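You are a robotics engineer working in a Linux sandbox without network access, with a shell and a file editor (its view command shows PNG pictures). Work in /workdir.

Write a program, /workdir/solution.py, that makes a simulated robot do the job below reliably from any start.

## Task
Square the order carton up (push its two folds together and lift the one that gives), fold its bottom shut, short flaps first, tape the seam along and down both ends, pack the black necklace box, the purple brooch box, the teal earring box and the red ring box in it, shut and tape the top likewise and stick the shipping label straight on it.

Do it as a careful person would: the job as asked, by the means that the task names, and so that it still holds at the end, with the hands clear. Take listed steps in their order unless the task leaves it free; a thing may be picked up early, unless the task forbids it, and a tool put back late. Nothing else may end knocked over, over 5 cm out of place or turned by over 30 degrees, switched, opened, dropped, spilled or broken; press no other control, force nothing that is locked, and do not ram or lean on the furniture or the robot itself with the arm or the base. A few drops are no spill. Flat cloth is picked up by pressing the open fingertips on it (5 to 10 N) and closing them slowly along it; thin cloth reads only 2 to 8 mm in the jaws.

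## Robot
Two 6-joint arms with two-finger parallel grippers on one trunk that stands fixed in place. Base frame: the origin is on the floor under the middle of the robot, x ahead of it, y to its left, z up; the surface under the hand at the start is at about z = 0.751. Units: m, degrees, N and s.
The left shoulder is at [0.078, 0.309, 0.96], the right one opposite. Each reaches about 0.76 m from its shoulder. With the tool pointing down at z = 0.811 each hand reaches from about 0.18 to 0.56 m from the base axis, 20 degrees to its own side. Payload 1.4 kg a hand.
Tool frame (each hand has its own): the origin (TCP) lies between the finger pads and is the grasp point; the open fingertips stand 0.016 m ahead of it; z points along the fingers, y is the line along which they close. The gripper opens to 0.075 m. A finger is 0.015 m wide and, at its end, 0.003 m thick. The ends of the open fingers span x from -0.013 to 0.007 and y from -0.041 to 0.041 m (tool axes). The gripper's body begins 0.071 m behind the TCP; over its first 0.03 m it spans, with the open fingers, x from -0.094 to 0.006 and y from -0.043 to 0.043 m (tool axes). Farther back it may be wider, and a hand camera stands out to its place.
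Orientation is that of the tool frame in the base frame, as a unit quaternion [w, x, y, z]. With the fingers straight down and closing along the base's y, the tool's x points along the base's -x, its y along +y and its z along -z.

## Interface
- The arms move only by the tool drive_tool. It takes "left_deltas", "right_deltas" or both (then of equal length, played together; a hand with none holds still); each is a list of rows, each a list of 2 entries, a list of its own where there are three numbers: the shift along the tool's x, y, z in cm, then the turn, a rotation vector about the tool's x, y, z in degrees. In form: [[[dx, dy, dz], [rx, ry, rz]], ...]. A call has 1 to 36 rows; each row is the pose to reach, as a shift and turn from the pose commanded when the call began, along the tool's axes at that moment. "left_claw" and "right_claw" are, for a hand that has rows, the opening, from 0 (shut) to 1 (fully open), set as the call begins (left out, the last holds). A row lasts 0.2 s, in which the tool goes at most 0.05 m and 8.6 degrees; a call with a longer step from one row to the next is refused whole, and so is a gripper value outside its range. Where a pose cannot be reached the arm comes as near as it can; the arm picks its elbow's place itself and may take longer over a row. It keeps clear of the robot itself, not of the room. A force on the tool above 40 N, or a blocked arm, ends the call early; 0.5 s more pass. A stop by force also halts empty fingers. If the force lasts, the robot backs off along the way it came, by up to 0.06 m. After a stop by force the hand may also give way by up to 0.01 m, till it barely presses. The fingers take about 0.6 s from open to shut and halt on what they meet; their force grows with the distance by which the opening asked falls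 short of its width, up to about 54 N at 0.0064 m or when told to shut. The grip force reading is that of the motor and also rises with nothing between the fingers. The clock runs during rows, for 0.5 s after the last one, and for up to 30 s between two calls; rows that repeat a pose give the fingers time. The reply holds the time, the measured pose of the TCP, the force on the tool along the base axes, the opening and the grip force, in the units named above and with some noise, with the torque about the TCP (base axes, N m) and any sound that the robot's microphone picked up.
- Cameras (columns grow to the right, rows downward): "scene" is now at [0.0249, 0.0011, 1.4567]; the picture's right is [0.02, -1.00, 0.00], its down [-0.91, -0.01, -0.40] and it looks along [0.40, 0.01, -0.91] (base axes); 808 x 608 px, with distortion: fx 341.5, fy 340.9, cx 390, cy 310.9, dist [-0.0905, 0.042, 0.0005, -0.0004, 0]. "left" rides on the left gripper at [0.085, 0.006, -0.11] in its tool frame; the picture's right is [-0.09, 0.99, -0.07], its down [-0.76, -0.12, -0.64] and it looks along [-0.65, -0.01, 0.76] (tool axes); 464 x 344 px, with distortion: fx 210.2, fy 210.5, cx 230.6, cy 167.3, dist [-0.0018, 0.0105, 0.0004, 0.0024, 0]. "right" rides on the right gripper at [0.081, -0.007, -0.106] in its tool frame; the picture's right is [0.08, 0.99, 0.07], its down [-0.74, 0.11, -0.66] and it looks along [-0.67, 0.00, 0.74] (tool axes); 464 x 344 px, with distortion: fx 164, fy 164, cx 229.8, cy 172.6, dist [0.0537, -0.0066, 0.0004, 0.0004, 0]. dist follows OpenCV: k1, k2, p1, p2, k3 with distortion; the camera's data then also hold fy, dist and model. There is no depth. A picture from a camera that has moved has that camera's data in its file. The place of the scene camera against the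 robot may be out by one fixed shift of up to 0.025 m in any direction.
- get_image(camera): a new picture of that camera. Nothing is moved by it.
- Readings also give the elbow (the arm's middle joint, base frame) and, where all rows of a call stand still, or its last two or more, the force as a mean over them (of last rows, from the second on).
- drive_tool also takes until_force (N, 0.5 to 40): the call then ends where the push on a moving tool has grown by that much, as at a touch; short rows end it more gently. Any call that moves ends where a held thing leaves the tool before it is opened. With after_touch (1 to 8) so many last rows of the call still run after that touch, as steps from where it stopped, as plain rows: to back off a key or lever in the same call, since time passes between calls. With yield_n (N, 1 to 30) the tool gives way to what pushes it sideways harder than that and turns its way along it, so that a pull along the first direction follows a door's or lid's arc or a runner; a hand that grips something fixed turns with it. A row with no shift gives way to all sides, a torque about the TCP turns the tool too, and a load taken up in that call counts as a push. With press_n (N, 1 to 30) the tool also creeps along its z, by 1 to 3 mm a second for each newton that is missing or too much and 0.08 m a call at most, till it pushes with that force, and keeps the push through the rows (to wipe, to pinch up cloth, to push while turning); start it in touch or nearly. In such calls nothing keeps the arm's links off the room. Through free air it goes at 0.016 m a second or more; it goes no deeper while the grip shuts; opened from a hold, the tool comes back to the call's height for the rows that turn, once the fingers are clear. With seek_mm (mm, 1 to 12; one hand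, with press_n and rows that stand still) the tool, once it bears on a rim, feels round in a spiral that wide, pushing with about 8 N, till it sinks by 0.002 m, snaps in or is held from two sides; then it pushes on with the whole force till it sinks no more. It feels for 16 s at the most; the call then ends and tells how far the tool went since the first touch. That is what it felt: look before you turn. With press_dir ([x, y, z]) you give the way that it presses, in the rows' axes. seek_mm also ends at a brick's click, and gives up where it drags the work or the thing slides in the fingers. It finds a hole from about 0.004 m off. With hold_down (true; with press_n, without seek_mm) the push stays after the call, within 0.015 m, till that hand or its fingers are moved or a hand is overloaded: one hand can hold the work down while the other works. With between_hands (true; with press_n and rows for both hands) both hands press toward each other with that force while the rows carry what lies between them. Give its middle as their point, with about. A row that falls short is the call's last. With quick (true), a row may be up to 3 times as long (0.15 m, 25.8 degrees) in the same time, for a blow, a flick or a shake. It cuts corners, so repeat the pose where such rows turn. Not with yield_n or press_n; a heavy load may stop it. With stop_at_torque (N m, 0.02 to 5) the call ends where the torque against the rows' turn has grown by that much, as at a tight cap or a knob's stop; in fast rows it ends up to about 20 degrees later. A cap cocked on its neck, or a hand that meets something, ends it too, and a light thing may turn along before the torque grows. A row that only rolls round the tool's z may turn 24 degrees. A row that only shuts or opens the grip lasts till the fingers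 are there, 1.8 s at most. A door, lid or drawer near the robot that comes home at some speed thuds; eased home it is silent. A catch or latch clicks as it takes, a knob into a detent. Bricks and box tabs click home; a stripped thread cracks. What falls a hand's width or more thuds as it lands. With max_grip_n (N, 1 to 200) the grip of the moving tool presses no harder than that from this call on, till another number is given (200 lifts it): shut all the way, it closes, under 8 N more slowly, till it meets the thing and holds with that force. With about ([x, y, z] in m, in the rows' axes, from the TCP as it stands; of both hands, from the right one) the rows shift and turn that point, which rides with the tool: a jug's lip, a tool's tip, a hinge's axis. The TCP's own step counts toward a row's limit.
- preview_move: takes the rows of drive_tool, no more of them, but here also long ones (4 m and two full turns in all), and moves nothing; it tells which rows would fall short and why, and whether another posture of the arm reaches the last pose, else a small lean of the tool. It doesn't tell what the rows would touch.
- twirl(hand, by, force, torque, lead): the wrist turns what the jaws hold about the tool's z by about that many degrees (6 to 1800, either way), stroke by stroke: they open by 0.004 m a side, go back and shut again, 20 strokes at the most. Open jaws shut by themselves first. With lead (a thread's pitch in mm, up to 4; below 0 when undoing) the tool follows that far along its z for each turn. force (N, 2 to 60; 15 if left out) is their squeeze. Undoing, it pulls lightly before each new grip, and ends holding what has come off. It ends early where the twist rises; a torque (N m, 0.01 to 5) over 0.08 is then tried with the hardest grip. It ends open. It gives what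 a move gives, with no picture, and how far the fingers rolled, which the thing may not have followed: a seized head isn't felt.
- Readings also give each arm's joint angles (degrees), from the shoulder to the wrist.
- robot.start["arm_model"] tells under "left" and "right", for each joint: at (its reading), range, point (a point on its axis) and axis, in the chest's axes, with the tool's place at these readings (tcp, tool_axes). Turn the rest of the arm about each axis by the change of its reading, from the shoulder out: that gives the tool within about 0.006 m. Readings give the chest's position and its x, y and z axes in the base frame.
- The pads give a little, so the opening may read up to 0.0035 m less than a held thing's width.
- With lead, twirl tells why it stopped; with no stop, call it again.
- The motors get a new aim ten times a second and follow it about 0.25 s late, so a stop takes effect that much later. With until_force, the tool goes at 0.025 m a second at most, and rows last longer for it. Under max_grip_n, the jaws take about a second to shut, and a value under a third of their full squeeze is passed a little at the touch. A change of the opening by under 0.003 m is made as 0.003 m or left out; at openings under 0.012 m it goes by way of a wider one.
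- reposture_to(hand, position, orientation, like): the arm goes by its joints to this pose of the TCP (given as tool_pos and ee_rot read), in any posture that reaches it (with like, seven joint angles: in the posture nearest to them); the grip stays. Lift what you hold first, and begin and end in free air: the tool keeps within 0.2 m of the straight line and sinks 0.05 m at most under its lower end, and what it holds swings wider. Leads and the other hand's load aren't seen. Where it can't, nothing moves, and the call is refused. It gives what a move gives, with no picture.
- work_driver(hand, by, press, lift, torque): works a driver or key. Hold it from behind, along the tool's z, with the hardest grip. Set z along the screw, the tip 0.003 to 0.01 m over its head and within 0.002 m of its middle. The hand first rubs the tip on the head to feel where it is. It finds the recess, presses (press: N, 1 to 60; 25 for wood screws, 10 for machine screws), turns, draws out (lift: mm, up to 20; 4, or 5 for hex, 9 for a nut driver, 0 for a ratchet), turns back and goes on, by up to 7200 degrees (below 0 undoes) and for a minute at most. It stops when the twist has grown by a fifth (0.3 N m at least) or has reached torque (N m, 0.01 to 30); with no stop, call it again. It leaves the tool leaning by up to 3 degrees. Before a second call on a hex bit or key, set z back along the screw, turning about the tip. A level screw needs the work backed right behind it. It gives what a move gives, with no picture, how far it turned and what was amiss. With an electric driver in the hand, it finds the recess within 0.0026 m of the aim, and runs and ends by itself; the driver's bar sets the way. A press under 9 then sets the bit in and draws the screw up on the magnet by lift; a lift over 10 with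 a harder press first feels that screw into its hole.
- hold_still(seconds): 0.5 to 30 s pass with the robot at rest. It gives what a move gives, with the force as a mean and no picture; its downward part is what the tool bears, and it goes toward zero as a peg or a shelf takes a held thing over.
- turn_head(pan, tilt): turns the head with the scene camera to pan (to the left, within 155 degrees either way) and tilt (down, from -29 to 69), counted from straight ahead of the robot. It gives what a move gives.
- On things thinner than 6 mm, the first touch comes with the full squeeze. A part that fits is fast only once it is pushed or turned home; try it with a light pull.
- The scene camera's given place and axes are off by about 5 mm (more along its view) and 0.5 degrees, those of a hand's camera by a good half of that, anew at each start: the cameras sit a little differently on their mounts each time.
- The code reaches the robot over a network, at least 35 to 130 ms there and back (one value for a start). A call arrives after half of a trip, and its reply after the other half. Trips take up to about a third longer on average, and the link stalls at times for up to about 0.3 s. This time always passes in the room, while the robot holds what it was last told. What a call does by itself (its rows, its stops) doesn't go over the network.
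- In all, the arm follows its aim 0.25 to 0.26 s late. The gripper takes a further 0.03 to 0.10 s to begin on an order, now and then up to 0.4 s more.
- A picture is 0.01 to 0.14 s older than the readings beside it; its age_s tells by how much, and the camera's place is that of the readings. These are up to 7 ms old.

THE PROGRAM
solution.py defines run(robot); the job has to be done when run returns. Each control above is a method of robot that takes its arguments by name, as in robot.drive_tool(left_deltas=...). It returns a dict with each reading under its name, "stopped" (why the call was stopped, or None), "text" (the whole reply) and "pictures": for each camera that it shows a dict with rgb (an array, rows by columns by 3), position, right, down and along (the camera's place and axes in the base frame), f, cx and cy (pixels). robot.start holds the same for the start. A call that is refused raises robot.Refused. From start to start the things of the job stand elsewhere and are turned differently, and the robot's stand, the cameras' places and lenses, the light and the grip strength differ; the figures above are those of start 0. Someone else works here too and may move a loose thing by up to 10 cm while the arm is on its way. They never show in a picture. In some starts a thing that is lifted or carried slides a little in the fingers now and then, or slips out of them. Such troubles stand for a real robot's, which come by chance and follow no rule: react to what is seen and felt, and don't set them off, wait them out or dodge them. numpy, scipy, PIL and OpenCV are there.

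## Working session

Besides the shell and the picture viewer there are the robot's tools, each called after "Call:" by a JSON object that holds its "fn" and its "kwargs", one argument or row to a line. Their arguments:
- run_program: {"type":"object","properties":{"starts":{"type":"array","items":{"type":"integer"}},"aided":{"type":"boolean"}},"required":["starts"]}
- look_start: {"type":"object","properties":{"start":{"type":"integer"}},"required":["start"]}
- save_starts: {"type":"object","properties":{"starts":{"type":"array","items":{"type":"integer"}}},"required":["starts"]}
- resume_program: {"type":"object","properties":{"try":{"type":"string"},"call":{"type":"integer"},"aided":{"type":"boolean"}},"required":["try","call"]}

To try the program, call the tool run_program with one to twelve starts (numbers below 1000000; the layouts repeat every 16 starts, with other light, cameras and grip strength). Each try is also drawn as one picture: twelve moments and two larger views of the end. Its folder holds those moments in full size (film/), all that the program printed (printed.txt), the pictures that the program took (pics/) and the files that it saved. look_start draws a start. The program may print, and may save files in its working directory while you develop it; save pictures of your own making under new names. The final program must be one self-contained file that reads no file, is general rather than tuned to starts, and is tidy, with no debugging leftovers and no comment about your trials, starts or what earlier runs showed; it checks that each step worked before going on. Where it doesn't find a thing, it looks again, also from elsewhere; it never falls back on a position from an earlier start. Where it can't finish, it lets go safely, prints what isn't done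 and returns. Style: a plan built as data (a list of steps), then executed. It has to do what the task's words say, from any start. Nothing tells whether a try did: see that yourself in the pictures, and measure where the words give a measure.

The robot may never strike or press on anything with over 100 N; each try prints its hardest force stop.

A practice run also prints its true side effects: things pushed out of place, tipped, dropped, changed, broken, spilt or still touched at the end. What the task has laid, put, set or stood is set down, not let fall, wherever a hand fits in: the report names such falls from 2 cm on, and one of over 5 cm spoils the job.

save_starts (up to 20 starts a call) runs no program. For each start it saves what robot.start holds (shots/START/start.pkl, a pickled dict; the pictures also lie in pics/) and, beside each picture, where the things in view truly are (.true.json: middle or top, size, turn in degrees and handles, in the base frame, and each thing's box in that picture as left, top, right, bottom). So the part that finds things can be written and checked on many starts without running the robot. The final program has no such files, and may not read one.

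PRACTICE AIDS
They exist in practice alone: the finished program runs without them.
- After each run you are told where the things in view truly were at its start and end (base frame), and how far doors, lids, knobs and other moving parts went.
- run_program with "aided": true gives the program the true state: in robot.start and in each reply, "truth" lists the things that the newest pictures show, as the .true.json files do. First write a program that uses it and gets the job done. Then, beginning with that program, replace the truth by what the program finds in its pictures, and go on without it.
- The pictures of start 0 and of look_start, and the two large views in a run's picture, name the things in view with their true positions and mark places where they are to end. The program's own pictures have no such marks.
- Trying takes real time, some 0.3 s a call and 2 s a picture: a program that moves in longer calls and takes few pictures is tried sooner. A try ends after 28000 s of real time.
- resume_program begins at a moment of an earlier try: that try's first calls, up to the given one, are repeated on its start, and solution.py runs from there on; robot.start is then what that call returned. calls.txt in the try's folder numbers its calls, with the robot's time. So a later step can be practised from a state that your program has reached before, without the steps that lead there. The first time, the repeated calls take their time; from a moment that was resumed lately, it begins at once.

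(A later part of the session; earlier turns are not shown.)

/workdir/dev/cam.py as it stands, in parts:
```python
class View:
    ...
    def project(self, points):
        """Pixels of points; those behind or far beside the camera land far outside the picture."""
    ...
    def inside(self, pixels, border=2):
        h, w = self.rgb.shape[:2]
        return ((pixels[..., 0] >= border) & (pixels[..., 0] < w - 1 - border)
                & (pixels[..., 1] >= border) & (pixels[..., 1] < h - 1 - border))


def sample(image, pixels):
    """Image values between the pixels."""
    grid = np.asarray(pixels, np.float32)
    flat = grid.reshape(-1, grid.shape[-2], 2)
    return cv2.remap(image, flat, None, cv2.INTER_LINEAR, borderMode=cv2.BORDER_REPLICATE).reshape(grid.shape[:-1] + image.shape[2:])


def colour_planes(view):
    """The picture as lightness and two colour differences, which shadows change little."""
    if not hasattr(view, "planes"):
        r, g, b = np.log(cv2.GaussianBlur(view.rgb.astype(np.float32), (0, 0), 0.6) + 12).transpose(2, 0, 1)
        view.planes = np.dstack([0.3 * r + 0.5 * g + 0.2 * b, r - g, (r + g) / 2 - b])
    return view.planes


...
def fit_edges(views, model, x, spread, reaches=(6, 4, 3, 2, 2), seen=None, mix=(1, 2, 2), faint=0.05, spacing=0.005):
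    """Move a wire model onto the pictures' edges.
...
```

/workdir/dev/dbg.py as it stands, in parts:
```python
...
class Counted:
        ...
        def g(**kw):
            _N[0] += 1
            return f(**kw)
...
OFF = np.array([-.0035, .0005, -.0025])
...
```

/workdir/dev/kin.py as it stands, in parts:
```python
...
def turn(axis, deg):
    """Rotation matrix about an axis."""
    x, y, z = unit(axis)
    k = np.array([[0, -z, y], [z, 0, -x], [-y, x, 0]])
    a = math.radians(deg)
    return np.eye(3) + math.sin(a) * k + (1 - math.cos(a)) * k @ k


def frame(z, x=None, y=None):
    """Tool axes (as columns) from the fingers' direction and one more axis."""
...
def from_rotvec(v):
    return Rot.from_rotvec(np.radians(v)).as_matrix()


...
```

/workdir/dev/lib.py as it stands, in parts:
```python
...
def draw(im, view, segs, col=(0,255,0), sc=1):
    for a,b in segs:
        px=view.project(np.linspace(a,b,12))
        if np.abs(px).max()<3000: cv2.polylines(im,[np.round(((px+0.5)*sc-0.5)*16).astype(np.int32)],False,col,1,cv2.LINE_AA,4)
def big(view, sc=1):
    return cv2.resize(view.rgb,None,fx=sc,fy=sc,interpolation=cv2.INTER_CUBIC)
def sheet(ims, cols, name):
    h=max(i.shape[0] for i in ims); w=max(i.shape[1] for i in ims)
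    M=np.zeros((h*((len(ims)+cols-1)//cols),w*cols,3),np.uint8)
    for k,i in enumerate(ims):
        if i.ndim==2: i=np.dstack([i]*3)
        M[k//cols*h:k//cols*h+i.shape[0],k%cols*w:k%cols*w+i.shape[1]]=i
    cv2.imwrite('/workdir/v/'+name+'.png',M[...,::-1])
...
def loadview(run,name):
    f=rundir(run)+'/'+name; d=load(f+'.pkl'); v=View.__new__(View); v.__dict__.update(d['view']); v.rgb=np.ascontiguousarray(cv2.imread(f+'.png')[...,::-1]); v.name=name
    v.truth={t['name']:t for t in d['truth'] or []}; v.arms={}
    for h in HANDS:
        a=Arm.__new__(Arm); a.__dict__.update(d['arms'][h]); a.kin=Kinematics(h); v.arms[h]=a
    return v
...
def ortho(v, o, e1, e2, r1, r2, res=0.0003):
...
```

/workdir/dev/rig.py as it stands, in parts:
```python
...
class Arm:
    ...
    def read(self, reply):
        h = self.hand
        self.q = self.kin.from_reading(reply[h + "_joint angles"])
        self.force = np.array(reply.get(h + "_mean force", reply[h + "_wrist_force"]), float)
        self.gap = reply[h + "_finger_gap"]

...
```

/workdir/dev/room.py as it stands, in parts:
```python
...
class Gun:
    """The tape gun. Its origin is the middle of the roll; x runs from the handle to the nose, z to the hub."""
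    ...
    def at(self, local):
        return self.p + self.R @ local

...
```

```bash
cd /workdir && ls runs | tail -5 && grep -E 'roller|heard|gun|CHECK' runs/053_start3/log.txt | cut -c1-200 | tail -42; echo ======; grep -E 'roller|heard|gun|CHECK' runs/055_start3/log.txt | cut -c1-200 | sed -n '3,70p'
```

```text
051_start3
052_start3
053_start3
054_start3
055_start3
#338 t=551 l[526 -133 893] e[-2 1 -2] f[0 0 1] g55.0  C[0.395,-0.243,0.794] y124 t90 gun[0.559,-0.454,0.774] y34 t0 kbf=90 ktf=33 label[0.592,0.126,0.82] y-123 t0 lbf=90 ltf=85 lw=90 rtf=85
CHECKPOINT fold_long_flaps 1.4 357
#360 t=580 r[533 -488 767] e[0 2 3] f[0 0 0] g59.7  gun[0.559,-0.454,0.774] y35 t1
#361 t=582 r[535 -489 767] e[3 0 3] f[-1 0 0] g22.0  gun[0.558,-0.452,0.775] y34 t2
#362 t=584 r[534 -488 864] e[2 1 0] f[-1 0 1] g22.0  gun[0.557,-0.451,0.872] y34 t1
CHECKPOINT take_gun 0.1 362
#364 t=589 r[551 -334 963] e[-2 2 -5] f[0 0 0] g22.0  gun[0.56,-0.351,0.933] y-60 t90
#365 t=591 l[417 -151 855] e[-3 -1 0] f[0 0 -21] g40.0  gun[0.561,-0.351,0.934] y-58 t90
#366 t=592 r[537 -312 967] e[0 0 -1] f[0 0 1] g22.0  gun[0.547,-0.33,0.937] y-57 t90
   roller s -120 c -1 z -56 tilt 85 F [ 0.  -0.   0.9]
#367 t=592 r[537 -311 968] e[0 0 0] f[-1 2 0] g22.0  gun[0.546,-0.33,0.937] y-56 t90
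   roller s -120 c -0 z -55 tilt 85 F [ 2.5 -0.1  0.3]
#368 t=593 r[537 -311 968] e[0 1 -1] f[-3 3 1] g22.0 heard: rip gun[0.546,-0.329,0.937] y-55 t90
   roller s -119 c 1 z -56 tilt 85 F [ 4.7 -0.8  0.8]
   roller s -119 c 0 z -56 tilt 85 F [ 4.8 -0.8  1.3]
#370 t=597 r[537 -311 1017] e[1 1 0] f[-3 4 2] g22.0 heard: snap, rip, rip gun[0.546,-0.329,0.986] y-57 t90
   roller s -119 c 1 z -6 tilt 85 F [ 4.6 -0.6  1.6]
#371 t=598 r[525 -289 1028] e[-11 22 2] f[-1 0 -1] g22.0 heard: rip gun[0.532,-0.302,0.996] y49 t91
   roller s -77 c 3 z 7 tilt 91 F [ 0.6 -0.9 -0.7]
#372 t=599 r[524 -288 1028] e[-10 20 -4] f[-1 -1 -2] g22.0  gun[0.531,-0.301,0.995] y120 t90
   roller s -74 c 1 z 8 tilt 91 F [-0.2 -1.  -2.3]
#373 t=601 r[519 -287 1030] e[-9 12 -6] f[0 -1 -5] g22.0  gun[0.526,-0.301,0.997] y-72 t90
   roller s -76 c -3 z 8 tilt 90 F [-0.8 -0.3 -4.9]
#374 t=605 r[465 -206 1034] e[0 -1 -3] f[-1 0 -4] g22.0 heard: rip, rip gun[0.475,-0.226,1.003] y-57 t90
   roller s -8 c -1 z 9 tilt 80 F [ 0.6 -0.5 -4. ]
#377 t=606 l[420 -150 855] e[0 0 0] f[0 0 -1] g40.0 r[465 -205 1034] e[0 0 -3] f[-1 0 -5] g22.0  gun[0.475,-0.225,1.003] y-57 t90
#380 t=614 r[351 -41 1005] e[-1 -2 -4] f[0 0 -4] g22.0 heard: rip, rip, rip gun[0.372,-0.072,0.992] y-57 t89
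   roller s 93 c -5 z 9 tilt 47 F [ 0.3  0.3 -4.3]
#381 t=615 r[348 -34 1002] e[17 -28 12] f[-24 5 26] g22.0 right hand out of reach, approached as far as the arm can: row 3 (row 3: the arm would meet the other arm; short by 0.004 m and 1.0 degrees) g
======
CHECKPOINT fold_short_flaps 1.5 330
CHECKPOINT trap_short_flaps 1.1 345
CHECKPOINT fold_long_flaps 1.2 365
#368 t=594 r[531 -489 765] e[-2 1 1] f[0 0 0] g60.2  gun[0.56,-0.454,0.775] y34 t1
#369 t=596 r[533 -490 767] e[0 0 3] f[0 0 0] g21.7  gun[0.561,-0.45,0.775] y34 t1
#370 t=597 r[534 -489 862] e[1 0 -1] f[-1 0 1] g21.7  gun[0.561,-0.448,0.871] y34 t1
CHECKPOINT take_gun 0.1 370
#372 t=603 r[578 -330 956] e[-3 0 -5] f[1 0 -1] g21.7  gun[0.599,-0.339,0.921] y-2 t95
#373 t=604 l[422 -167 854] e[-4 -1 0] f[0 0 -21] g40.0  gun[0.6,-0.339,0.922] y-3 t95
#374 t=605 r[561 -310 959] e[-1 -1 -2] f[0 0 1] g21.7  gun[0.582,-0.319,0.923] y-6 t95
   roller s -120 c -4 z -64 tilt 85 F [-0.   0.4  0.6]
#375 t=606 r[561 -309 961] e[-1 0 -3] f[-2 2 1] g21.7  gun[0.582,-0.319,0.925] y-7 t95
   roller s -120 c -3 z -62 tilt 85 F [ 2.6 -0.2  1.2]
#376 t=607 r[561 -308 965] e[-1 1 -3] f[-4 3 1] g21.7  gun[0.582,-0.318,0.928] y-7 t95
   roller s -119 c -1 z -59 tilt 85 F [ 4.8 -0.7  1.5]
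#377 t=608 r[561 -308 971] e[-1 0 -3] f[-4 3 1] g21.7  gun[0.582,-0.318,0.934] y-7 t95
   roller s -119 c -1 z -53 tilt 85 F [ 4.8 -0.7  1.4]
#378 t=610 r[561 -308 981] e[-1 0 -3] f[-4 3 1] g21.7  gun[0.582,-0.318,0.944] y-7 t95
   roller s -119 c -1 z -42 tilt 85 F [ 4.8 -0.8  1.4]
#379 t=611 r[562 -308 995] e[0 0 -4] f[-4 3 2] g21.7  gun[0.582,-0.318,0.958] y-7 t95
   roller s -119 c -1 z -29 tilt 86 F [ 4.8 -0.7  1.5]
#380 t=612 r[562 -308 1012] e[0 0 -3] f[-4 3 2] g21.7  gun[0.582,-0.318,0.975] y-7 t95
   roller s -119 c -1 z -11 tilt 85 F [ 4.9 -0.9  1.5]
#381 t=614 r[561 -309 1015] e[-1 0 -4] f[-1 0 1] g21.7  gun[0.582,-0.318,0.979] y-6 t95
   roller s -119 c -2 z -9 tilt 85 F [ 0.6 -0.3  1.2]
#382 t=615 r[562 -309 1040] e[-1 0 3] f[0 0 1] g21.7  gun[0.584,-0.317,1.006] y-6 t96
   roller s -122 c -0 z 17 tilt 85 F [ 0.1 -0.1  1.1]
#383 t=617 r[546 -290 1036] e[-2 2 -1] f[0 0 0] g21.7  gun[0.566,-0.299,1.001] y-1 t96
   roller s -94 c 0 z 13 tilt 86 F [ 0.1  0.  -0.2]
#384 t=618 r[545 -289 1037] e[0 1 3] f[0 0 -6] g21.7  gun[0.566,-0.298,1.001] y-1 t96
   roller s -94 c 2 z 14 tilt 85 F [ 0.1  0.4 -5.8]
#385 t=622 r[479 -215 1039] e[3 -2 4] f[-1 0 -5] g21.7  gun[0.503,-0.226,1.004] y-22 t96
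   roller s -15 c 3 z 14 tilt 79 F [ 0.8 -0.3 -5.1]
#387 t=625 l[484 -138 851] e[-2 1 -1] f[0 0 0] g0.0  ftf=53 gun[0.503,-0.226,1.004] y-21 t96
#389 t=632 r[330 -53 996] e[0 -3 -1] f[1 1 -6] g21.7  gun[0.367,-0.08,0.984] y-43 t93
   roller s 92 c -4 z 13 tilt 41 F [-0.1  0.8 -6. ]
#390 t=633 r[326 -47 995] e[0 -1 0] f[-1 0 -1] g21.7  gun[0.365,-0.072,0.983] y-42 t93
   roller s 96 c -2 z 13 tilt 40 F [ 0.7 -0.1 -0.8]
#391 t=635 r[299 -15 984] e[-2 3 -4] f[0 0 0] g21.7  gun[0.338,-0.04,0.975] y-41 t93
   roller s 130 c 1 z 10 tilt 36 F [0.2 0.  0.5]
#392 t=636 r[294 -12 950] e[-2 1 -5] f[0 0 1] g21.7  gun[0.335,-0.039,0.942] y-42 t92
   roller s 128 c -2 z -18 tilt 33 F [-0.   0.5  1. ]
#393 t=638 l[479 -137 851] e[-6 3 -2] f[-1 1 -21] g0.0  gun[0.334,-0.039,0.943] y-42 t92
#394 t=639 r[298 -16 953] e[-2 2 -2] f[6 -4 -1] g21.7  gun[0.336,-0.042,0.945] y-42 t93
   roller s 122 c -1 z -13 tilt 33 F [-6.9  1.8 -1.2]
#395 t=642 r[298 -15 897] e[-2 3 -2] f[4 -4 -1] g21.7  gun[0.338,-0.042,0.889] y-41 t93
   roller s 124 c 2 z -70 tilt 33 F [-5.9  0.7 -0.7]
#397 t=644 r[313 -32 916] e[-2 1 -3] f[3 -3 0] g21.7  gun[0.351,-0.057,0.901] y-41 t94
   roller s 123 c 1 z -71 tilt 42 F [-3.9 -0.1 -0.2]
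#398 t=645 r[327 -45 936] e[-2 5 4] f[4 -3 -3] g21.7  gun[0.364,-0.066,0.917] y-37 t96
   roller s 123 c 7 z -63 tilt 49 F [-4.9  1.  -3.1]
#399 t=647 r[343 -54 955] e[1 10 12] f[5 -3 -4] g21.7  gun[0.378,-0.072,0.932] y-33 t98
   roller s 126 c 17 z -56 tilt 57 F [-5.2  1.4 -4.2]
#400 t=648 r[320 -42 948] e[-2 0 -3] f[1 0 -1] g21.7  gun[0.355,-0.061,0.923] y-38 t95
   roller s 152 c -2 z -63 tilt 57 F [-0.5  0.3 -0.6]
#403 t=652 r[314 -33 1057] e[-1 1 -3] f[-1 0 1] g21.7  gun[0.348,-0.052,1.033] y-38 t95
   roller s 162 c -0 z 47 tilt 57 F [ 0.3 -0.8  0.8]
CHECKPOINT tape_seam 0.8 403
#405 t=661 r[532 -492 832] e[-1 -2 -2] f[0 0 0] g21.7  gun[0.56,-0.454,0.829] y33 t4
#406 t=662 r[539 -492 777] e[6 -2 9] f[0 0 -3] g21.7  gun[0.568,-0.453,0.777] y33 t2
#407 t=663 r[539 -491 776] e[6 -2 13] f[1 0 -4] g21.7  gun[0.568,-0.453,0.776] y33 t2
#408 t=664 r[534 -491 766] e[2 -2 2] f[1 0 -2] g44.7  gun[0.568,-0.452,0.774] y33 t0
CHECKPOINT put_gun_back 1.0 412
CHECKPOINT seen 421
```

```bash
cd /workdir && for r in runs/0{2,3}*; do if grep -q 'rip' $r/log.txt 2>/dev/null; then echo "== $r"; grep -E -A1 'heard' $r/log.txt | grep -v '^--' | sed -E 's/ e\[[^]]*\]//; s/ g[0-9.]+ / /' | cut -c1-150 | head -30; fi; done
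```

```text
== runs/029_start3
#132 t=170 r[556 -267 1100] f[-2 2 0] heard: rip C[0.408,-0.224,0.865] y-47 t90 gun[0.567,-0.284,1.067] y-44 t90
   roller s -118 c -3 z 5 F [ 2.7 -0.3 -0.1]
#133 t=172 r[542 -250 1103] f[-1 0 -3] heard: rip gun[0.55,-0.263,1.068] y-15 t90
   roller s -79 c -3 z 11 F [ 0.6  0.4 -2.8]
#134 t=173 r[535 -245 1104] f[0 0 -5] heard: rip gun[0.543,-0.258,1.068] y-54 t90
   roller s -73 c -0 z 11 F [ 0.1 -0.  -5.2]
#136 t=174 r[520 -229 1105] f[0 0 -5] heard: rip gun[0.529,-0.243,1.069] y-49 t90
   roller s -53 c -0 z 12 F [ 0.4  0.1 -4.8]
#137 t=177 r[487 -193 1105] f[0 0 -5] heard: rip gun[0.496,-0.207,1.069] y-49 t90
   roller s -5 c -0 z 12 F [ 0.4  0.1 -4.6]
== runs/030_start3
#141 t=178 l[420 -124 925] f[0 0 0] r[474 -181 1106] e[-3 3 0] f[0 0 -6] g22.0 heard: rip C[0.408,-0.224,0.865] y-47 t90 fbf=90 gun[0.485,-0.196,1.071
#142 t=180 l[490 -109 933] f[-1 1 0]  ktf=1.6
#144 t=186 r[338 -33 1082] f[-1 0 -4] heard: rip, rip, rip C[0.408,-0.223,0.865] y-47 t90 gun[0.363,-0.063,1.065] y-48 t90 ktf=2.1
   roller s 92 c 0 z 14 tilt 50 F [ 0.6  0.3 -3.9]
#154 t=204 r[344 -44 1059] f[1 2 -10] heard: snap, rip C[0.409,-0.222,0.865] y-47 t90 gun[0.368,-0.081,1.052] y-53 t93 ktf=2.9
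   roller s 58 c 7 z 7 tilt 40 F [ 0.3 -1.9 -9.7]
== runs/034_start3
#149 t=199 l[485 -107 925] f[-1 1 -14] r[281 28 993] e[2 -4 -2] f[2 -3 1] g21.7 heard: rip C[0.413,-0.23,0.865] y-46 t90 fbf=90 gun[0.309,-0.005,0.997
   roller s 112 c 4 z -10 tilt 21 F [-3.5  0.4  0.5]
#150 t=201 l[485 -107 925] f[-1 1 -14] r[280 29 945] e[1 -3 -2] f[3 -3 -1] g21.7 heard: rip gun[0.309,-0.005,0.949] y-49 t89
   roller s 114 c 3 z -58 tilt 20 F [-4.2  0.1 -0.6]
#152 t=204 l[489 -109 925] f[0 0 -14] r[269 42 1153] e[0 0 2] f[0 0 0] g22.0 the left forearm leant on something, up to 5 N / heard: snap gun[0.294,0.
   roller s 171 c -1 z 101 tilt 41 F [-0.2  0.2 -0.4]
== runs/035_start3
#131 t=169 r[557 -271 1037] f[-3 3 0] heard: rip C[0.407,-0.224,0.865] y-47 t90 fbf=90 ftf=1.5 gun[0.568,-0.291,1.004] y-50 t90 kbf=90 ktf=1.5 lbf=98 
   roller s -121 c 0 z -57 tilt 85 F [4.  0.2 0.2] read -0.7 0.5 14.3
#132 t=170 r[556 -272 1064] f[-3 3 2] heard: rip C[0.407,-0.223,0.866] y-47 t90 gun[0.567,-0.292,1.031] y-54 t89
   roller s -121 c 3 z -31 tilt 85 F [4.2 0.8 1.8] read 1.3 -0.7 15.2
#133 t=171 r[555 -271 1080] f[-3 3 1] heard: rip gun[0.565,-0.292,1.046] y-54 t89
   roller s -120 c 4 z -15 tilt 85 F [ 4.  -0.2  0.7] read 2.4 -0.2 14.5
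#134 t=173 r[556 -272 1053] f[-2 3 0] heard: rip C[0.408,-0.223,0.865] y-47 t90 gun[0.566,-0.292,1.019] y-53 t89
   roller s -121 c 3 z -42 tilt 85 F [ 4.  -0.3  0.4] read -5.7 -0.5 13.9
#135 t=174 r[546 -260 1049] f[-3 4 -1] heard: rip C[0.392,-0.202,0.865] y-44 t90 ftf=1.4 gun[0.555,-0.277,1.013] y-58 t90 ktf=1
   roller s -93 c 2 z -44 tilt 90 F [ 5.1 -0.2 -0.9] read -5.7 0.4 13.9
```

```bash
cd /workdir && ls runs/055_start3 runs/053_start3 | tr '\n' ' '; cat sh.py; cat mk.sh; cat lg
```

```text
runs/053_start3: 357s.pkl 357s.png 359r.pkl 359r.png 363r.pkl 363r.png 375s.pkl 375s.png 376r.pkl 376r.png calls.pkl calls.txt ck357.pk ck362.pk film film.png log.txt pics printed.txt solution.py  runs/055_start3: 321s.pkl 321s.png 330s.pkl 330s.png 345s.pkl 345s.png 365s.pkl 365s.png 367r.pkl 367r.png 371r.pkl 371r.png 396s.pkl 396s.png 404r.pkl 404r.png 410r.pkl 410r.png 413s.pkl 413s.png 416r.pkl 416r.png 420l.pkl 420l.png calls.pkl calls.txt ck321.pk ck330.pk ck345.pk ck365.pk ck370.pk ck403.pk ck412.pk ck421.pk film film.png log.txt pics printed.txt solution.py #!/usr/bin/env python3
# ./sh.py run cols scale name[:x0,y0,x1,y1][:r] ...   -> v/m.png
import sys, glob, cv2, numpy as np
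run, cols, sc = sys.argv[1], int(sys.argv[2]), float(sys.argv[3])
d = sorted(glob.glob('/workdir/runs/*'))[-1] if run == '-' else glob.glob('/workdir/runs/%03d_*' % int(run))[0]
ims = []
for a in sys.argv[4:]:
    p = a.split(':')
    for f in sorted(glob.glob(d + '/' + p[0] + '.png')):
        im = cv2.imread(f)
        for o in p[1:]:
            if o == 'r': im = im[::-1, ::-1]
            else: x0, y0, x1, y1 = map(int, o.split(',')); im = im[y0:y1, x0:x1]
        im = cv2.resize(im, None, fx=sc, fy=sc, interpolation=cv2.INTER_CUBIC if sc > 1 else cv2.INTER_AREA)
        cv2.putText(im, f.split('/')[-1][:-4], (3, 14), 0, 0.5, (0, 255, 255), 1); ims.append(im)
h = max(i.shape[0] for i in ims); w = max(i.shape[1] for i in ims)
M = np.zeros((h * ((len(ims) + cols - 1) // cols), w * cols, 3), np.uint8)
for k, i in enumerate(ims): M[k // cols * h:k // cols * h + i.shape[0], k % cols * w:k % cols * w + i.shape[1]] = i
cv2.imwrite('/workdir/v/m.png', M); print(M.shape)
#!/bin/sh
cd /workdir/dev; cat $(cat parts.txt) > ../solution.py; cd ..; cat "$@" >> solution.py; cd /tmp; python3 /workdir/dev/dry.py 2>&1 | tail -${T:-8} | cut -c1-200
#!/bin/sh
d=$(ls -d /workdir/runs/*/ | tail -1); echo $d; cut -c1-${2:-260} $d/log.txt | tail -${1:-70}
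```

```bash
cd /workdir && python3 - <<'E'
import cv2,numpy as np
ims=[cv2.imread(f'runs/{r}.png') for r in ('053_start3/363r','053_start3/376r','055_start3/371r','055_start3/404r')]
ims=[cv2.resize(i,None,fx=1.7,fy=1.7,interpolation=cv2.INTER_CUBIC) for i in ims]
cv2.imwrite('v/m.png',np.vstack([np.hstack(ims[:2]),np.hstack(ims[2:])]))
E
```

```text
(no output)
```

View /workdir/v/m.png

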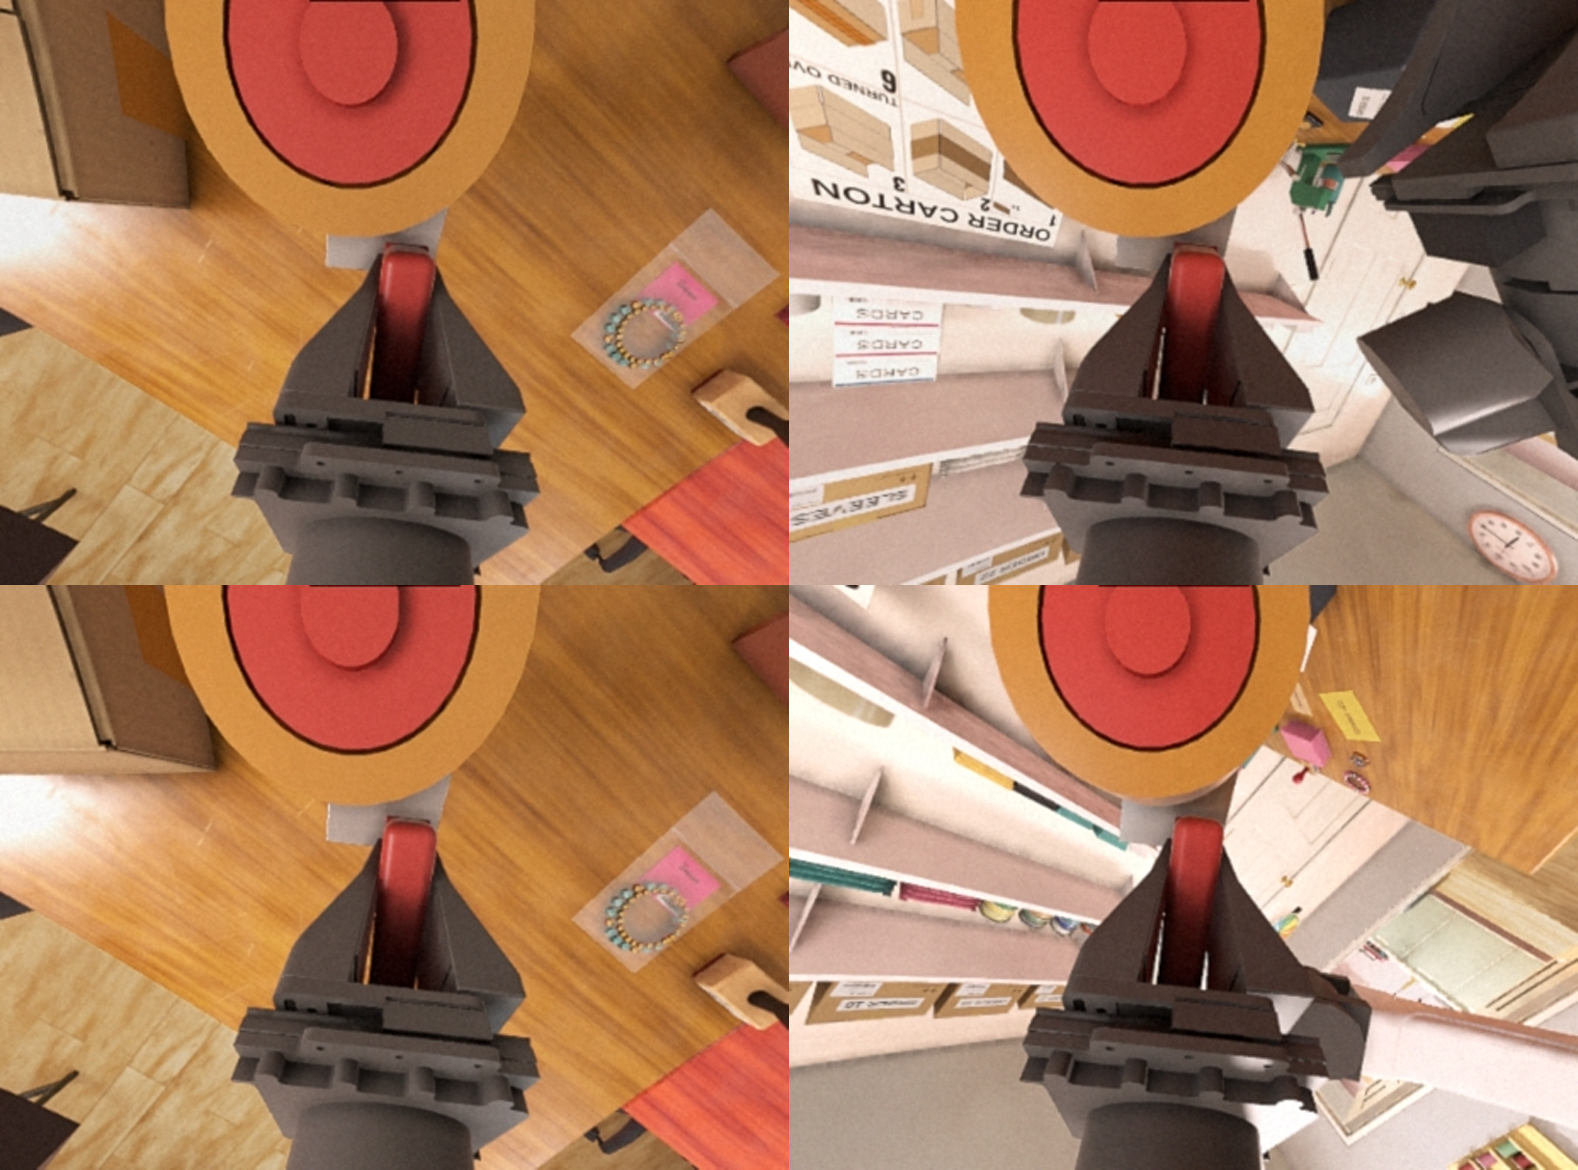

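```bash
cd /workdir && cat dev/lib.py | head -60; cat dev/calib.py
```

```text
# offline helper: loads the dev pieces into one namespace
import os, pickle, json, glob, sys
for _f in open('/workdir/dev/parts.txt').read().split():
    exec(compile(open('/workdir/dev/'+_f).read(), '/workdir/dev/'+_f, 'exec'))
def draw(im, view, segs, col=(0,255,0), sc=1):
    for a,b in segs:
        px=view.project(np.linspace(a,b,12))
        if np.abs(px).max()<3000: cv2.polylines(im,[np.round(((px+0.5)*sc-0.5)*16).astype(np.int32)],False,col,1,cv2.LINE_AA,4)
def big(view, sc=1):
    return cv2.resize(view.rgb,None,fx=sc,fy=sc,interpolation=cv2.INTER_CUBIC)
def sheet(ims, cols, name):
    h=max(i.shape[0] for i in ims); w=max(i.shape[1] for i in ims)
    M=np.zeros((h*((len(ims)+cols-1)//cols),w*cols,3),np.uint8)
    for k,i in enumerate(ims):
        if i.ndim==2: i=np.dstack([i]*3)
        M[k//cols*h:k//cols*h+i.shape[0],k%cols*w:k%cols*w+i.shape[1]]=i
    cv2.imwrite('/workdir/v/'+name+'.png',M[...,::-1])
def loop(P): return [(P[i],P[(i+1)%len(P)]) for i in range(len(P))]
def truth_of(s):
    d={}
    for k in (s%16,s%16+16):
      for c in ['scene','left','right']:
        for t in json.load(open(f'/workdir/shots/{k}/pics/000_{c}.true.json'))['things']: d[t['name']]=t
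    return d
def load(f): return pickle.load(open(f,'rb'))
def rundir(n): return glob.glob('/workdir/runs/%03d_*'%n)[0]
def loadview(run,name):
    f=rundir(run)+'/'+name; d=load(f+'.pkl'); v=View.__new__(View); v.__dict__.update(d['view']); v.rgb=np.ascontiguousarray(cv2.imread(f+'.png')[...,::-1]); v.name=name
    v.truth={t['name']:t for t in d['truth'] or []}; v.arms={}
    for h in HANDS:
        a=Arm.__new__(Arm); a.__dict__.update(d['arms'][h]); a.kin=Kinematics(h); v.arms[h]=a
    return v
def viewnames(run): return sorted((os.path.basename(f)[:-4] for f in glob.glob(rundir(run)+'/[0-9]*[lrs].pkl')),key=lambda s:int(s[:-1]))
def loadcalls(run):
    out=[]
    with open(rundir(run)+'/calls.pkl','rb') as f:
        while True:
            try: out.append(pickle.load(f))
            except EOFError: return out
class FakeRobot:
    class Refused(Exception): pass
    def __init__(s,n=0): s.start=load(f'/workdir/shots/{n}/start.pkl')
def ortho(v, o, e1, e2, r1, r2, res=0.0003):
    A,B=np.meshgrid(np.arange(r1[0],r1[1],res), np.arange(r2[1],r2[0],-res))
    px=v.project(o+A[...,None]*e1+B[...,None]*e2).astype(np.float32)
    im=cv2.remap(v.rgb,px,None,cv2.INTER_CUBIC)
    im=(255*(im/255.)**0.7).astype(np.uint8)
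    for a in np.arange(math.ceil(r1[0]*100),r1[1]*100):
        for b in np.arange(math.ceil(r2[0]*100),r2[1]*100):
            p=(int((a/100-r1[0])/res),int((r2[1]-b/100)/res)); cv2.circle(im,p,2 if a%5==0 and b%5==0 else 1,(0,255,0) if a%5==0 or b%5==0 else (0,160,255),-1)
            if a%5==0 and b%5==0: cv2.putText(im,'%d,%d'%(a,b),p,0,0.4,(255,255,255))
    return im


# ---------------------------------------------------------------- self-calibration

MIRROR = np.array([-1, 1, 1, 1, -1, -1])
SURVEY = np.array([[15, 25, 66, 80, 6, 6], [-17, 25, 55, 82, 14, -60], [8, 8, 98, 52, -12, -80],
                   [27, -15, 138, 20, -22, -23], [37, -4, 116, 35, -29, 15], [11, 38, 58, 82, -2, 87],
                   [-14, 12, 100, 42, 35, 80], [-32, 0, 142, 4, 59, 50], [-32, 0, 108, 45, 32, -20]], float)
ASIDE = np.array([-70.0, 8, 90, 75, 0, 0])


def both(q):
    return {"left": q * MIRROR, "right": q}


def features(view):
    """Directions (camera axes) and descriptors of the picture's spots, the gripper left out."""
    spots, words = cv2.SIFT_create(1500, contrastThreshold=0.015).detectAndCompute(cv2.cvtColor(view.rgb, cv2.COLOR_RGB2GRAY), None)
    rays = view.rays(np.array([s.pt for s in spots]) - 0.25)
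    rays /= np.linalg.norm(rays, axis=1, keepdims=True)
    return rays @ view.R, np.sqrt(words / words.sum(1, keepdims=True))


def skew(a, b, base):
    """Angle by which two rays from the ends of a base line miss each other."""
    spread = np.sum(np.cross(a, base) ** 2 + np.cross(b, base) ** 2, -1)
    return np.sum(np.cross(a, b) * base, -1) / np.sqrt(spread + 1e-12)


def match_views(views):
    found = [features(v) for v in views]
    pairs = []
    for i, j in zip(*np.triu_indices(len(views), 1)):
        alike = found[i][1] @ found[j][1].T
        own, other = np.arange(len(alike)), alike.argmax(1)
        best, mutual = alike[own, other].copy(), alike.argmax(0)[other] == own
        alike[own, other] = 0
        keep = mutual & (1 - best < 0.65 * (1 - alike.max(1)))
        a, b = found[i][0][keep], found[j][0][other[keep]]
        ra, rb, base = a @ views[i].R.T, b @ views[j].R.T, unit(views[j].p - views[i].p)
        keep = (np.abs(skew(ra, rb, base)) < 0.1) & (ra @ base > rb @ base - 0.1)
        if views[i].camera == views[j].camera:
            keep &= np.linalg.norm(a - b, axis=1) > 0.02
        if keep.sum() > 3:
            pairs.append(np.c_[np.tile([i, j], (keep.sum(), 1)), a[keep], b[keep]])
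    pairs = np.vstack(pairs)
    return pairs[:, 0].astype(int), pairs[:, 1].astype(int), pairs[:, 2:5], pairs[:, 5:]


def calibrate(rig, views):
    """Find the joints' zero errors and the cameras' seats that make all pictures agree.

    Returns the points of the room that the pictures have in common.
    """
    i, j, a, b = match_views(views)
    seat = [0.002] * 3 + [0.25] * 3
    zero = [0.4, 0.4, 0.4, 2.5, 2.5, 3.0]
    spread = np.array(zero + seat + zero + seat + [0.01] * 3 + [0.6] * 3 + [0.003] * 6)
    slack = np.tile([0.0004] * 3 + [0.07] * 3, len(views))
    shared, size = len(spread), len(spread) + len(slack)

    def places(x):
        errors = (x[:shared] * spread).reshape(6, 6)
        for k, h in enumerate(HANDS):
            rig.arm[h].set_errors(errors[2 * k], errors[5, 3 * k:3 * k + 3])
            rig.mount[h] = errors[2 * k + 1]
        rig.mount["scene"] = errors[4]
        for v in views:
            rig.correct(v)
        return np.array([np.r_[v.p, rotvec(v.R @ v.given[1].T)] for v in views]) + (x[shared:] * slack).reshape(-1, 6)

    given = np.array([v.given[1] for v in views])

    def lines(first, second):
        return (np.einsum("nij,nj->ni", (from_rotvec(first[:, 3:]) @ given)[i], a),
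                np.einsum("nij,nj->ni", (from_rotvec(second[:, 3:]) @ given)[j], b), second[j, :3] - first[i, :3])

    x, nudges = np.zeros(size), 1e-5 * np.eye(6)
    cells = np.repeat(np.arange(len(i)), 12), (np.c_[i, j].repeat(6, 1) * 6 + np.arange(12) % 6).ravel()
    for k, scale in enumerate([0.05, 0.03, 0.03, 0.02, 0.012, 0.008, 0.005, 0.005, 0.003, 0.003] + [0.002] * 20):
        if k in (0, 10):
            moved = np.stack([(places(x + 0.01 * e) - places(x - 0.01 * e)).ravel() / 0.02 for e in np.eye(size)[:shared]], 1)
            chain = np.c_[moved, np.diag(slack)]
        at = places(x)
        miss = skew(*lines(at, at))
        slope = np.stack([skew(*lines(at + e, at)) for e in nudges] + [skew(*lines(at, at + e)) for e in nudges], 1)
        weight = 1 / (1 + (miss / scale) ** 2) / scale
        slope = csr_matrix((((slope - miss[:, None]) * 1e5 * weight[:, None]).ravel(), cells), shape=(len(i), len(slack)))
        x -= np.linalg.solve(chain.T @ (slope.T @ slope).toarray() @ chain + np.eye(size), chain.T @ (slope.T @ (weight * miss)) + x)
    at = places(x)
    rig.debug = x[shared:].reshape(-1, 6), slope, at
    ra, rb, base = lines(at, at)
    across = np.cross(ra, rb)
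    good = (np.abs(skew(ra, rb, base)) < 0.003) & (np.linalg.norm(across, axis=1) > 0.3)
    reach = np.sum(np.cross(base, rb) * across, 1) / (np.sum(across ** 2, 1) + 1e-12)
    return (at[i, :3] + ra * reach[:, None])[good & (reach > 0.1)]


def table_height(points):
    """The level at which most points near the robot lie."""
    z = points[(points[:, 0] > 0.2) & (points[:, 0] < 0.75) & (np.abs(points[:, 1]) < 0.6), 2]
    levels = np.arange(0.725, 0.775, 0.0002)
    return levels[np.exp(-0.5 * ((z[:, None] - levels) / 0.0012) ** 2).sum(0).argmax()]


def survey(rig):
    views = []
    rig.take(rig.robot.turn_head(pan=-12, tilt=58))
    for q in SURVEY:
        rig.swing(both(q))
        rig.take(rig.robot.hold_still(seconds=0.5))
        views += [rig.look(h) for h in HANDS]
    rig.swing(both(ASIDE))
    views.append(rig.look("scene"))
    return views, calibrate(rig, views)
```

```bash
cd /workdir && cat > /tmp/g1.py <<'E'
exec(open('/workdir/dev/lib.py').read())
GUN_GRASP = np.array([-0.078, -0.025, -0.008]), turn(Y, -25) @ frame(-Z, x=X)
ims=[]
for r,n in ((53,'359r'),(53,'363r'),(55,'367r'),(55,'371r'),(55,'404r'),(55,'410r')):
    v=loadview(r,n); p,R=v.tool
    if n in('359r','367r','410r'):
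        t=v.truth['red tape gun']; Rg=turn(Z,t['yaw']); g=Gun(np.array(t['centre'])+OFF+Rg@[0.039,0.008,0],Rg)
    else: g=Gun(p-R@GUN_GRASP[1].T@GUN_GRASP[0], R@GUN_GRASP[1].T)
    print(n,(v.p-g.p)@g.R)
    ims.append(ortho(v,g.at([0,0,0.025]),g.R[:,0],g.R[:,1],(-0.09,0.06),(-0.07,0.07),0.0003))
sheet(ims,3,'m')
E
python3 /tmp/g1.py
```

```text
359r [-0.048 -0.012  0.195]
363r [-0.048 -0.017  0.129]
367r [-0.049 -0.015  0.194]
371r [-0.048 -0.016  0.129]
404r [-0.048 -0.016  0.126]
410r [-0.059 -0.015  0.198]
```

View /workdir/v/m.png

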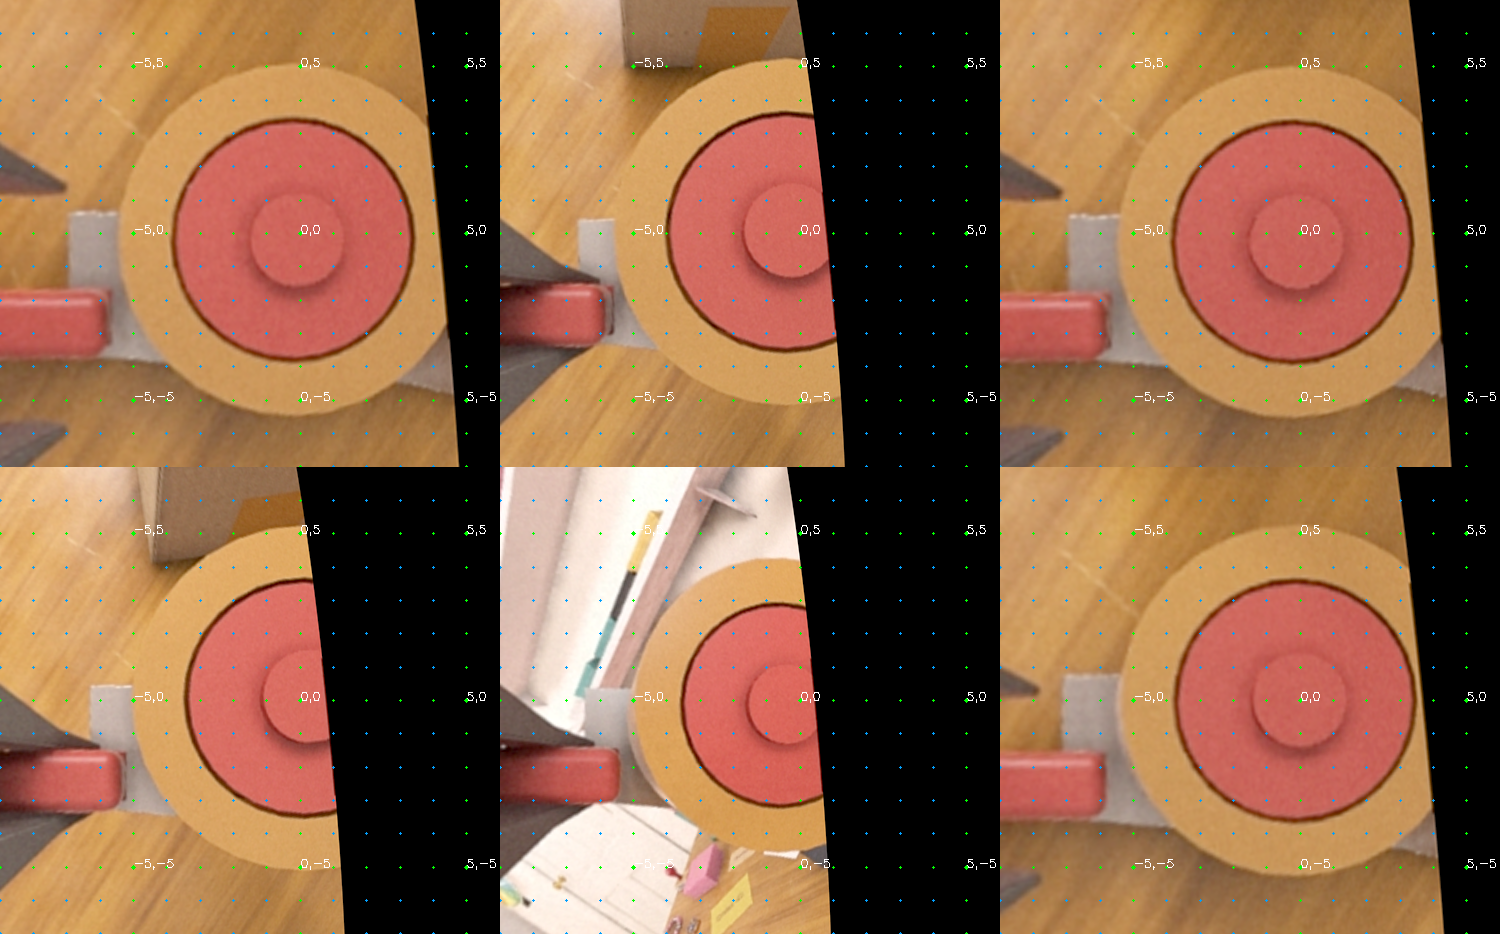

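```bash
cd /workdir && cat > dev/sight_gun.py <<'E'


def ring(radius, z, n=40):
    a = np.linspace(0, 2 * math.pi, n + 1)
    return chain(np.c_[1.002 * radius * np.cos(a), 1.002 * radius * np.sin(a), np.full(n + 1, z)])


def chain(points):
    return np.stack([points[:-1], points[1:]], 1)


GUN_EDGES = np.vstack([ring(0.0345, 0.025), ring(0.0525, 0.024),
                       chain([[-0.0725, -0.01, -0.027], [-0.0725, 0.014, -0.027], [-0.06, 0.014, -0.027]]),
                       chain([[-0.1, -0.014, 0.013], [-0.062, -0.014, 0.013]]), chain([[-0.1, -0.036, 0.013], [-0.062, -0.036, 0.013]])])


def redness(view):
    planes = colour_planes(view)
    return planes[..., 1] - 0.6 * planes[..., 2]


def fit_held_gun(view):
    p, R = view.tool

    def gun(x):
        S = R @ GUN_GRASP[1].T
        return Gun(p + S @ (x[:3] - GUN_GRASP[0]), S @ from_rotvec(x[3:]))

    def hub(x):
        inner, outer = (view.project(gun(x).at(ring(r, 0.025)[:, 0])) for r in (0.032, 0.039))
        return np.mean((sample(red, inner) - sample(red, outer))[view.inside(inner) & view.inside(outer)])

    red = redness(view)
    x = max((np.array([a, b, c, 0, 0, 0]) / 1000 for a in range(-16, 17, 2) for b in (-3, 0, 3) for c in range(-36, 25, 3)), key=hub)
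    fits = [fit_edges([view], lambda x, _: gun(x).at(GUN_EDGES), x + [0, 0, 0, 0, tilt, 0], [0.005, 0.003, 0.005, 1, 6, 1.5], (3, 3, 2, 2), spacing=0.003)
            for tilt in (0, -5, 5, 10)]
    x, share = max(fits, key=lambda f: f[1])
    return gun(x), x, share, fits
E
sed -i 's/        return self.p + self.R @ local/        return self.p + local @ self.R.T/' dev/room.py
cat > /tmp/g2.py <<'E'
exec(open('/workdir/dev/lib.py').read())
GUN_GRASP = np.array([-0.078, -0.025, -0.008]), turn(Y, -25) @ frame(-Z, x=X)
exec(open('/workdir/dev/sight_gun.py').read())
ims=[]
for r,n in ((53,'363r'),(53,'376r'),(55,'371r'),(55,'404r')):
    v=loadview(r,n); t=time.time(); g,x,share,fits=fit_held_gun(v)
    print(n,'%.2f'%(time.time()-t))
    for x,s in fits: print('   ',np.round(x*[1000,1000,1000,1,1,1],1),'%.2f'%s)
    im=big(v,3); draw(im,v,g.at(GUN_EDGES),sc=3); ims.append(im[:750,250:1000])
sheet(ims,2,'m')
E
python3 /tmp/g2.py
```

```text
363r 0.20
    [-4.2  0.7 -0.3  0.4 -1.   0.1] 0.80
    [-3.   0.9 -0.2  0.3 -6.5  1.1] 0.66
    [-3.7  0.8 -0.2  0.1  0.3  0. ] 0.70
    [-4.7  0.6 -0.1  0.4  4.4  1.3] 0.59
376r 0.18
    [-4.4 -0.3 -2.1 -0.2 -0.3 -0.3] 0.68
    [-3.1 -0.2 -1.6 -0.2 -6.3  0.5] 0.59
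    [-5.  -0.4 -2.3  0.2  3.9 -0.3] 0.58
    [-4.3 -0.2 -2.2 -0.2  5.2 -0. ] 0.44
371r 0.19
    [ 1.2  1.1 -0.8  0.2 -0.4  0.2] 0.69
    [ 2.6  0.6  0.8 -0.1 -6.4  0.6] 0.61
    [ 1.8  1.1 -0.5 -0.1  0.7  1. ] 0.64
    [ 0.1  0.8 -0.8  0.3  6.   1. ] 0.53
404r 0.19
    [  1.9   0.6 -15.5  -0.4  -0.2  -0.4] 0.64
    [  1.5   0.1 -15.3  -0.1  -1.9  -0.5] 0.64
    [  0.3   0.2 -15.9  -0.4   5.6   0.4] 0.57
    [  0.8   0.4 -16.   -0.2   6.8   0.4] 0.39
```

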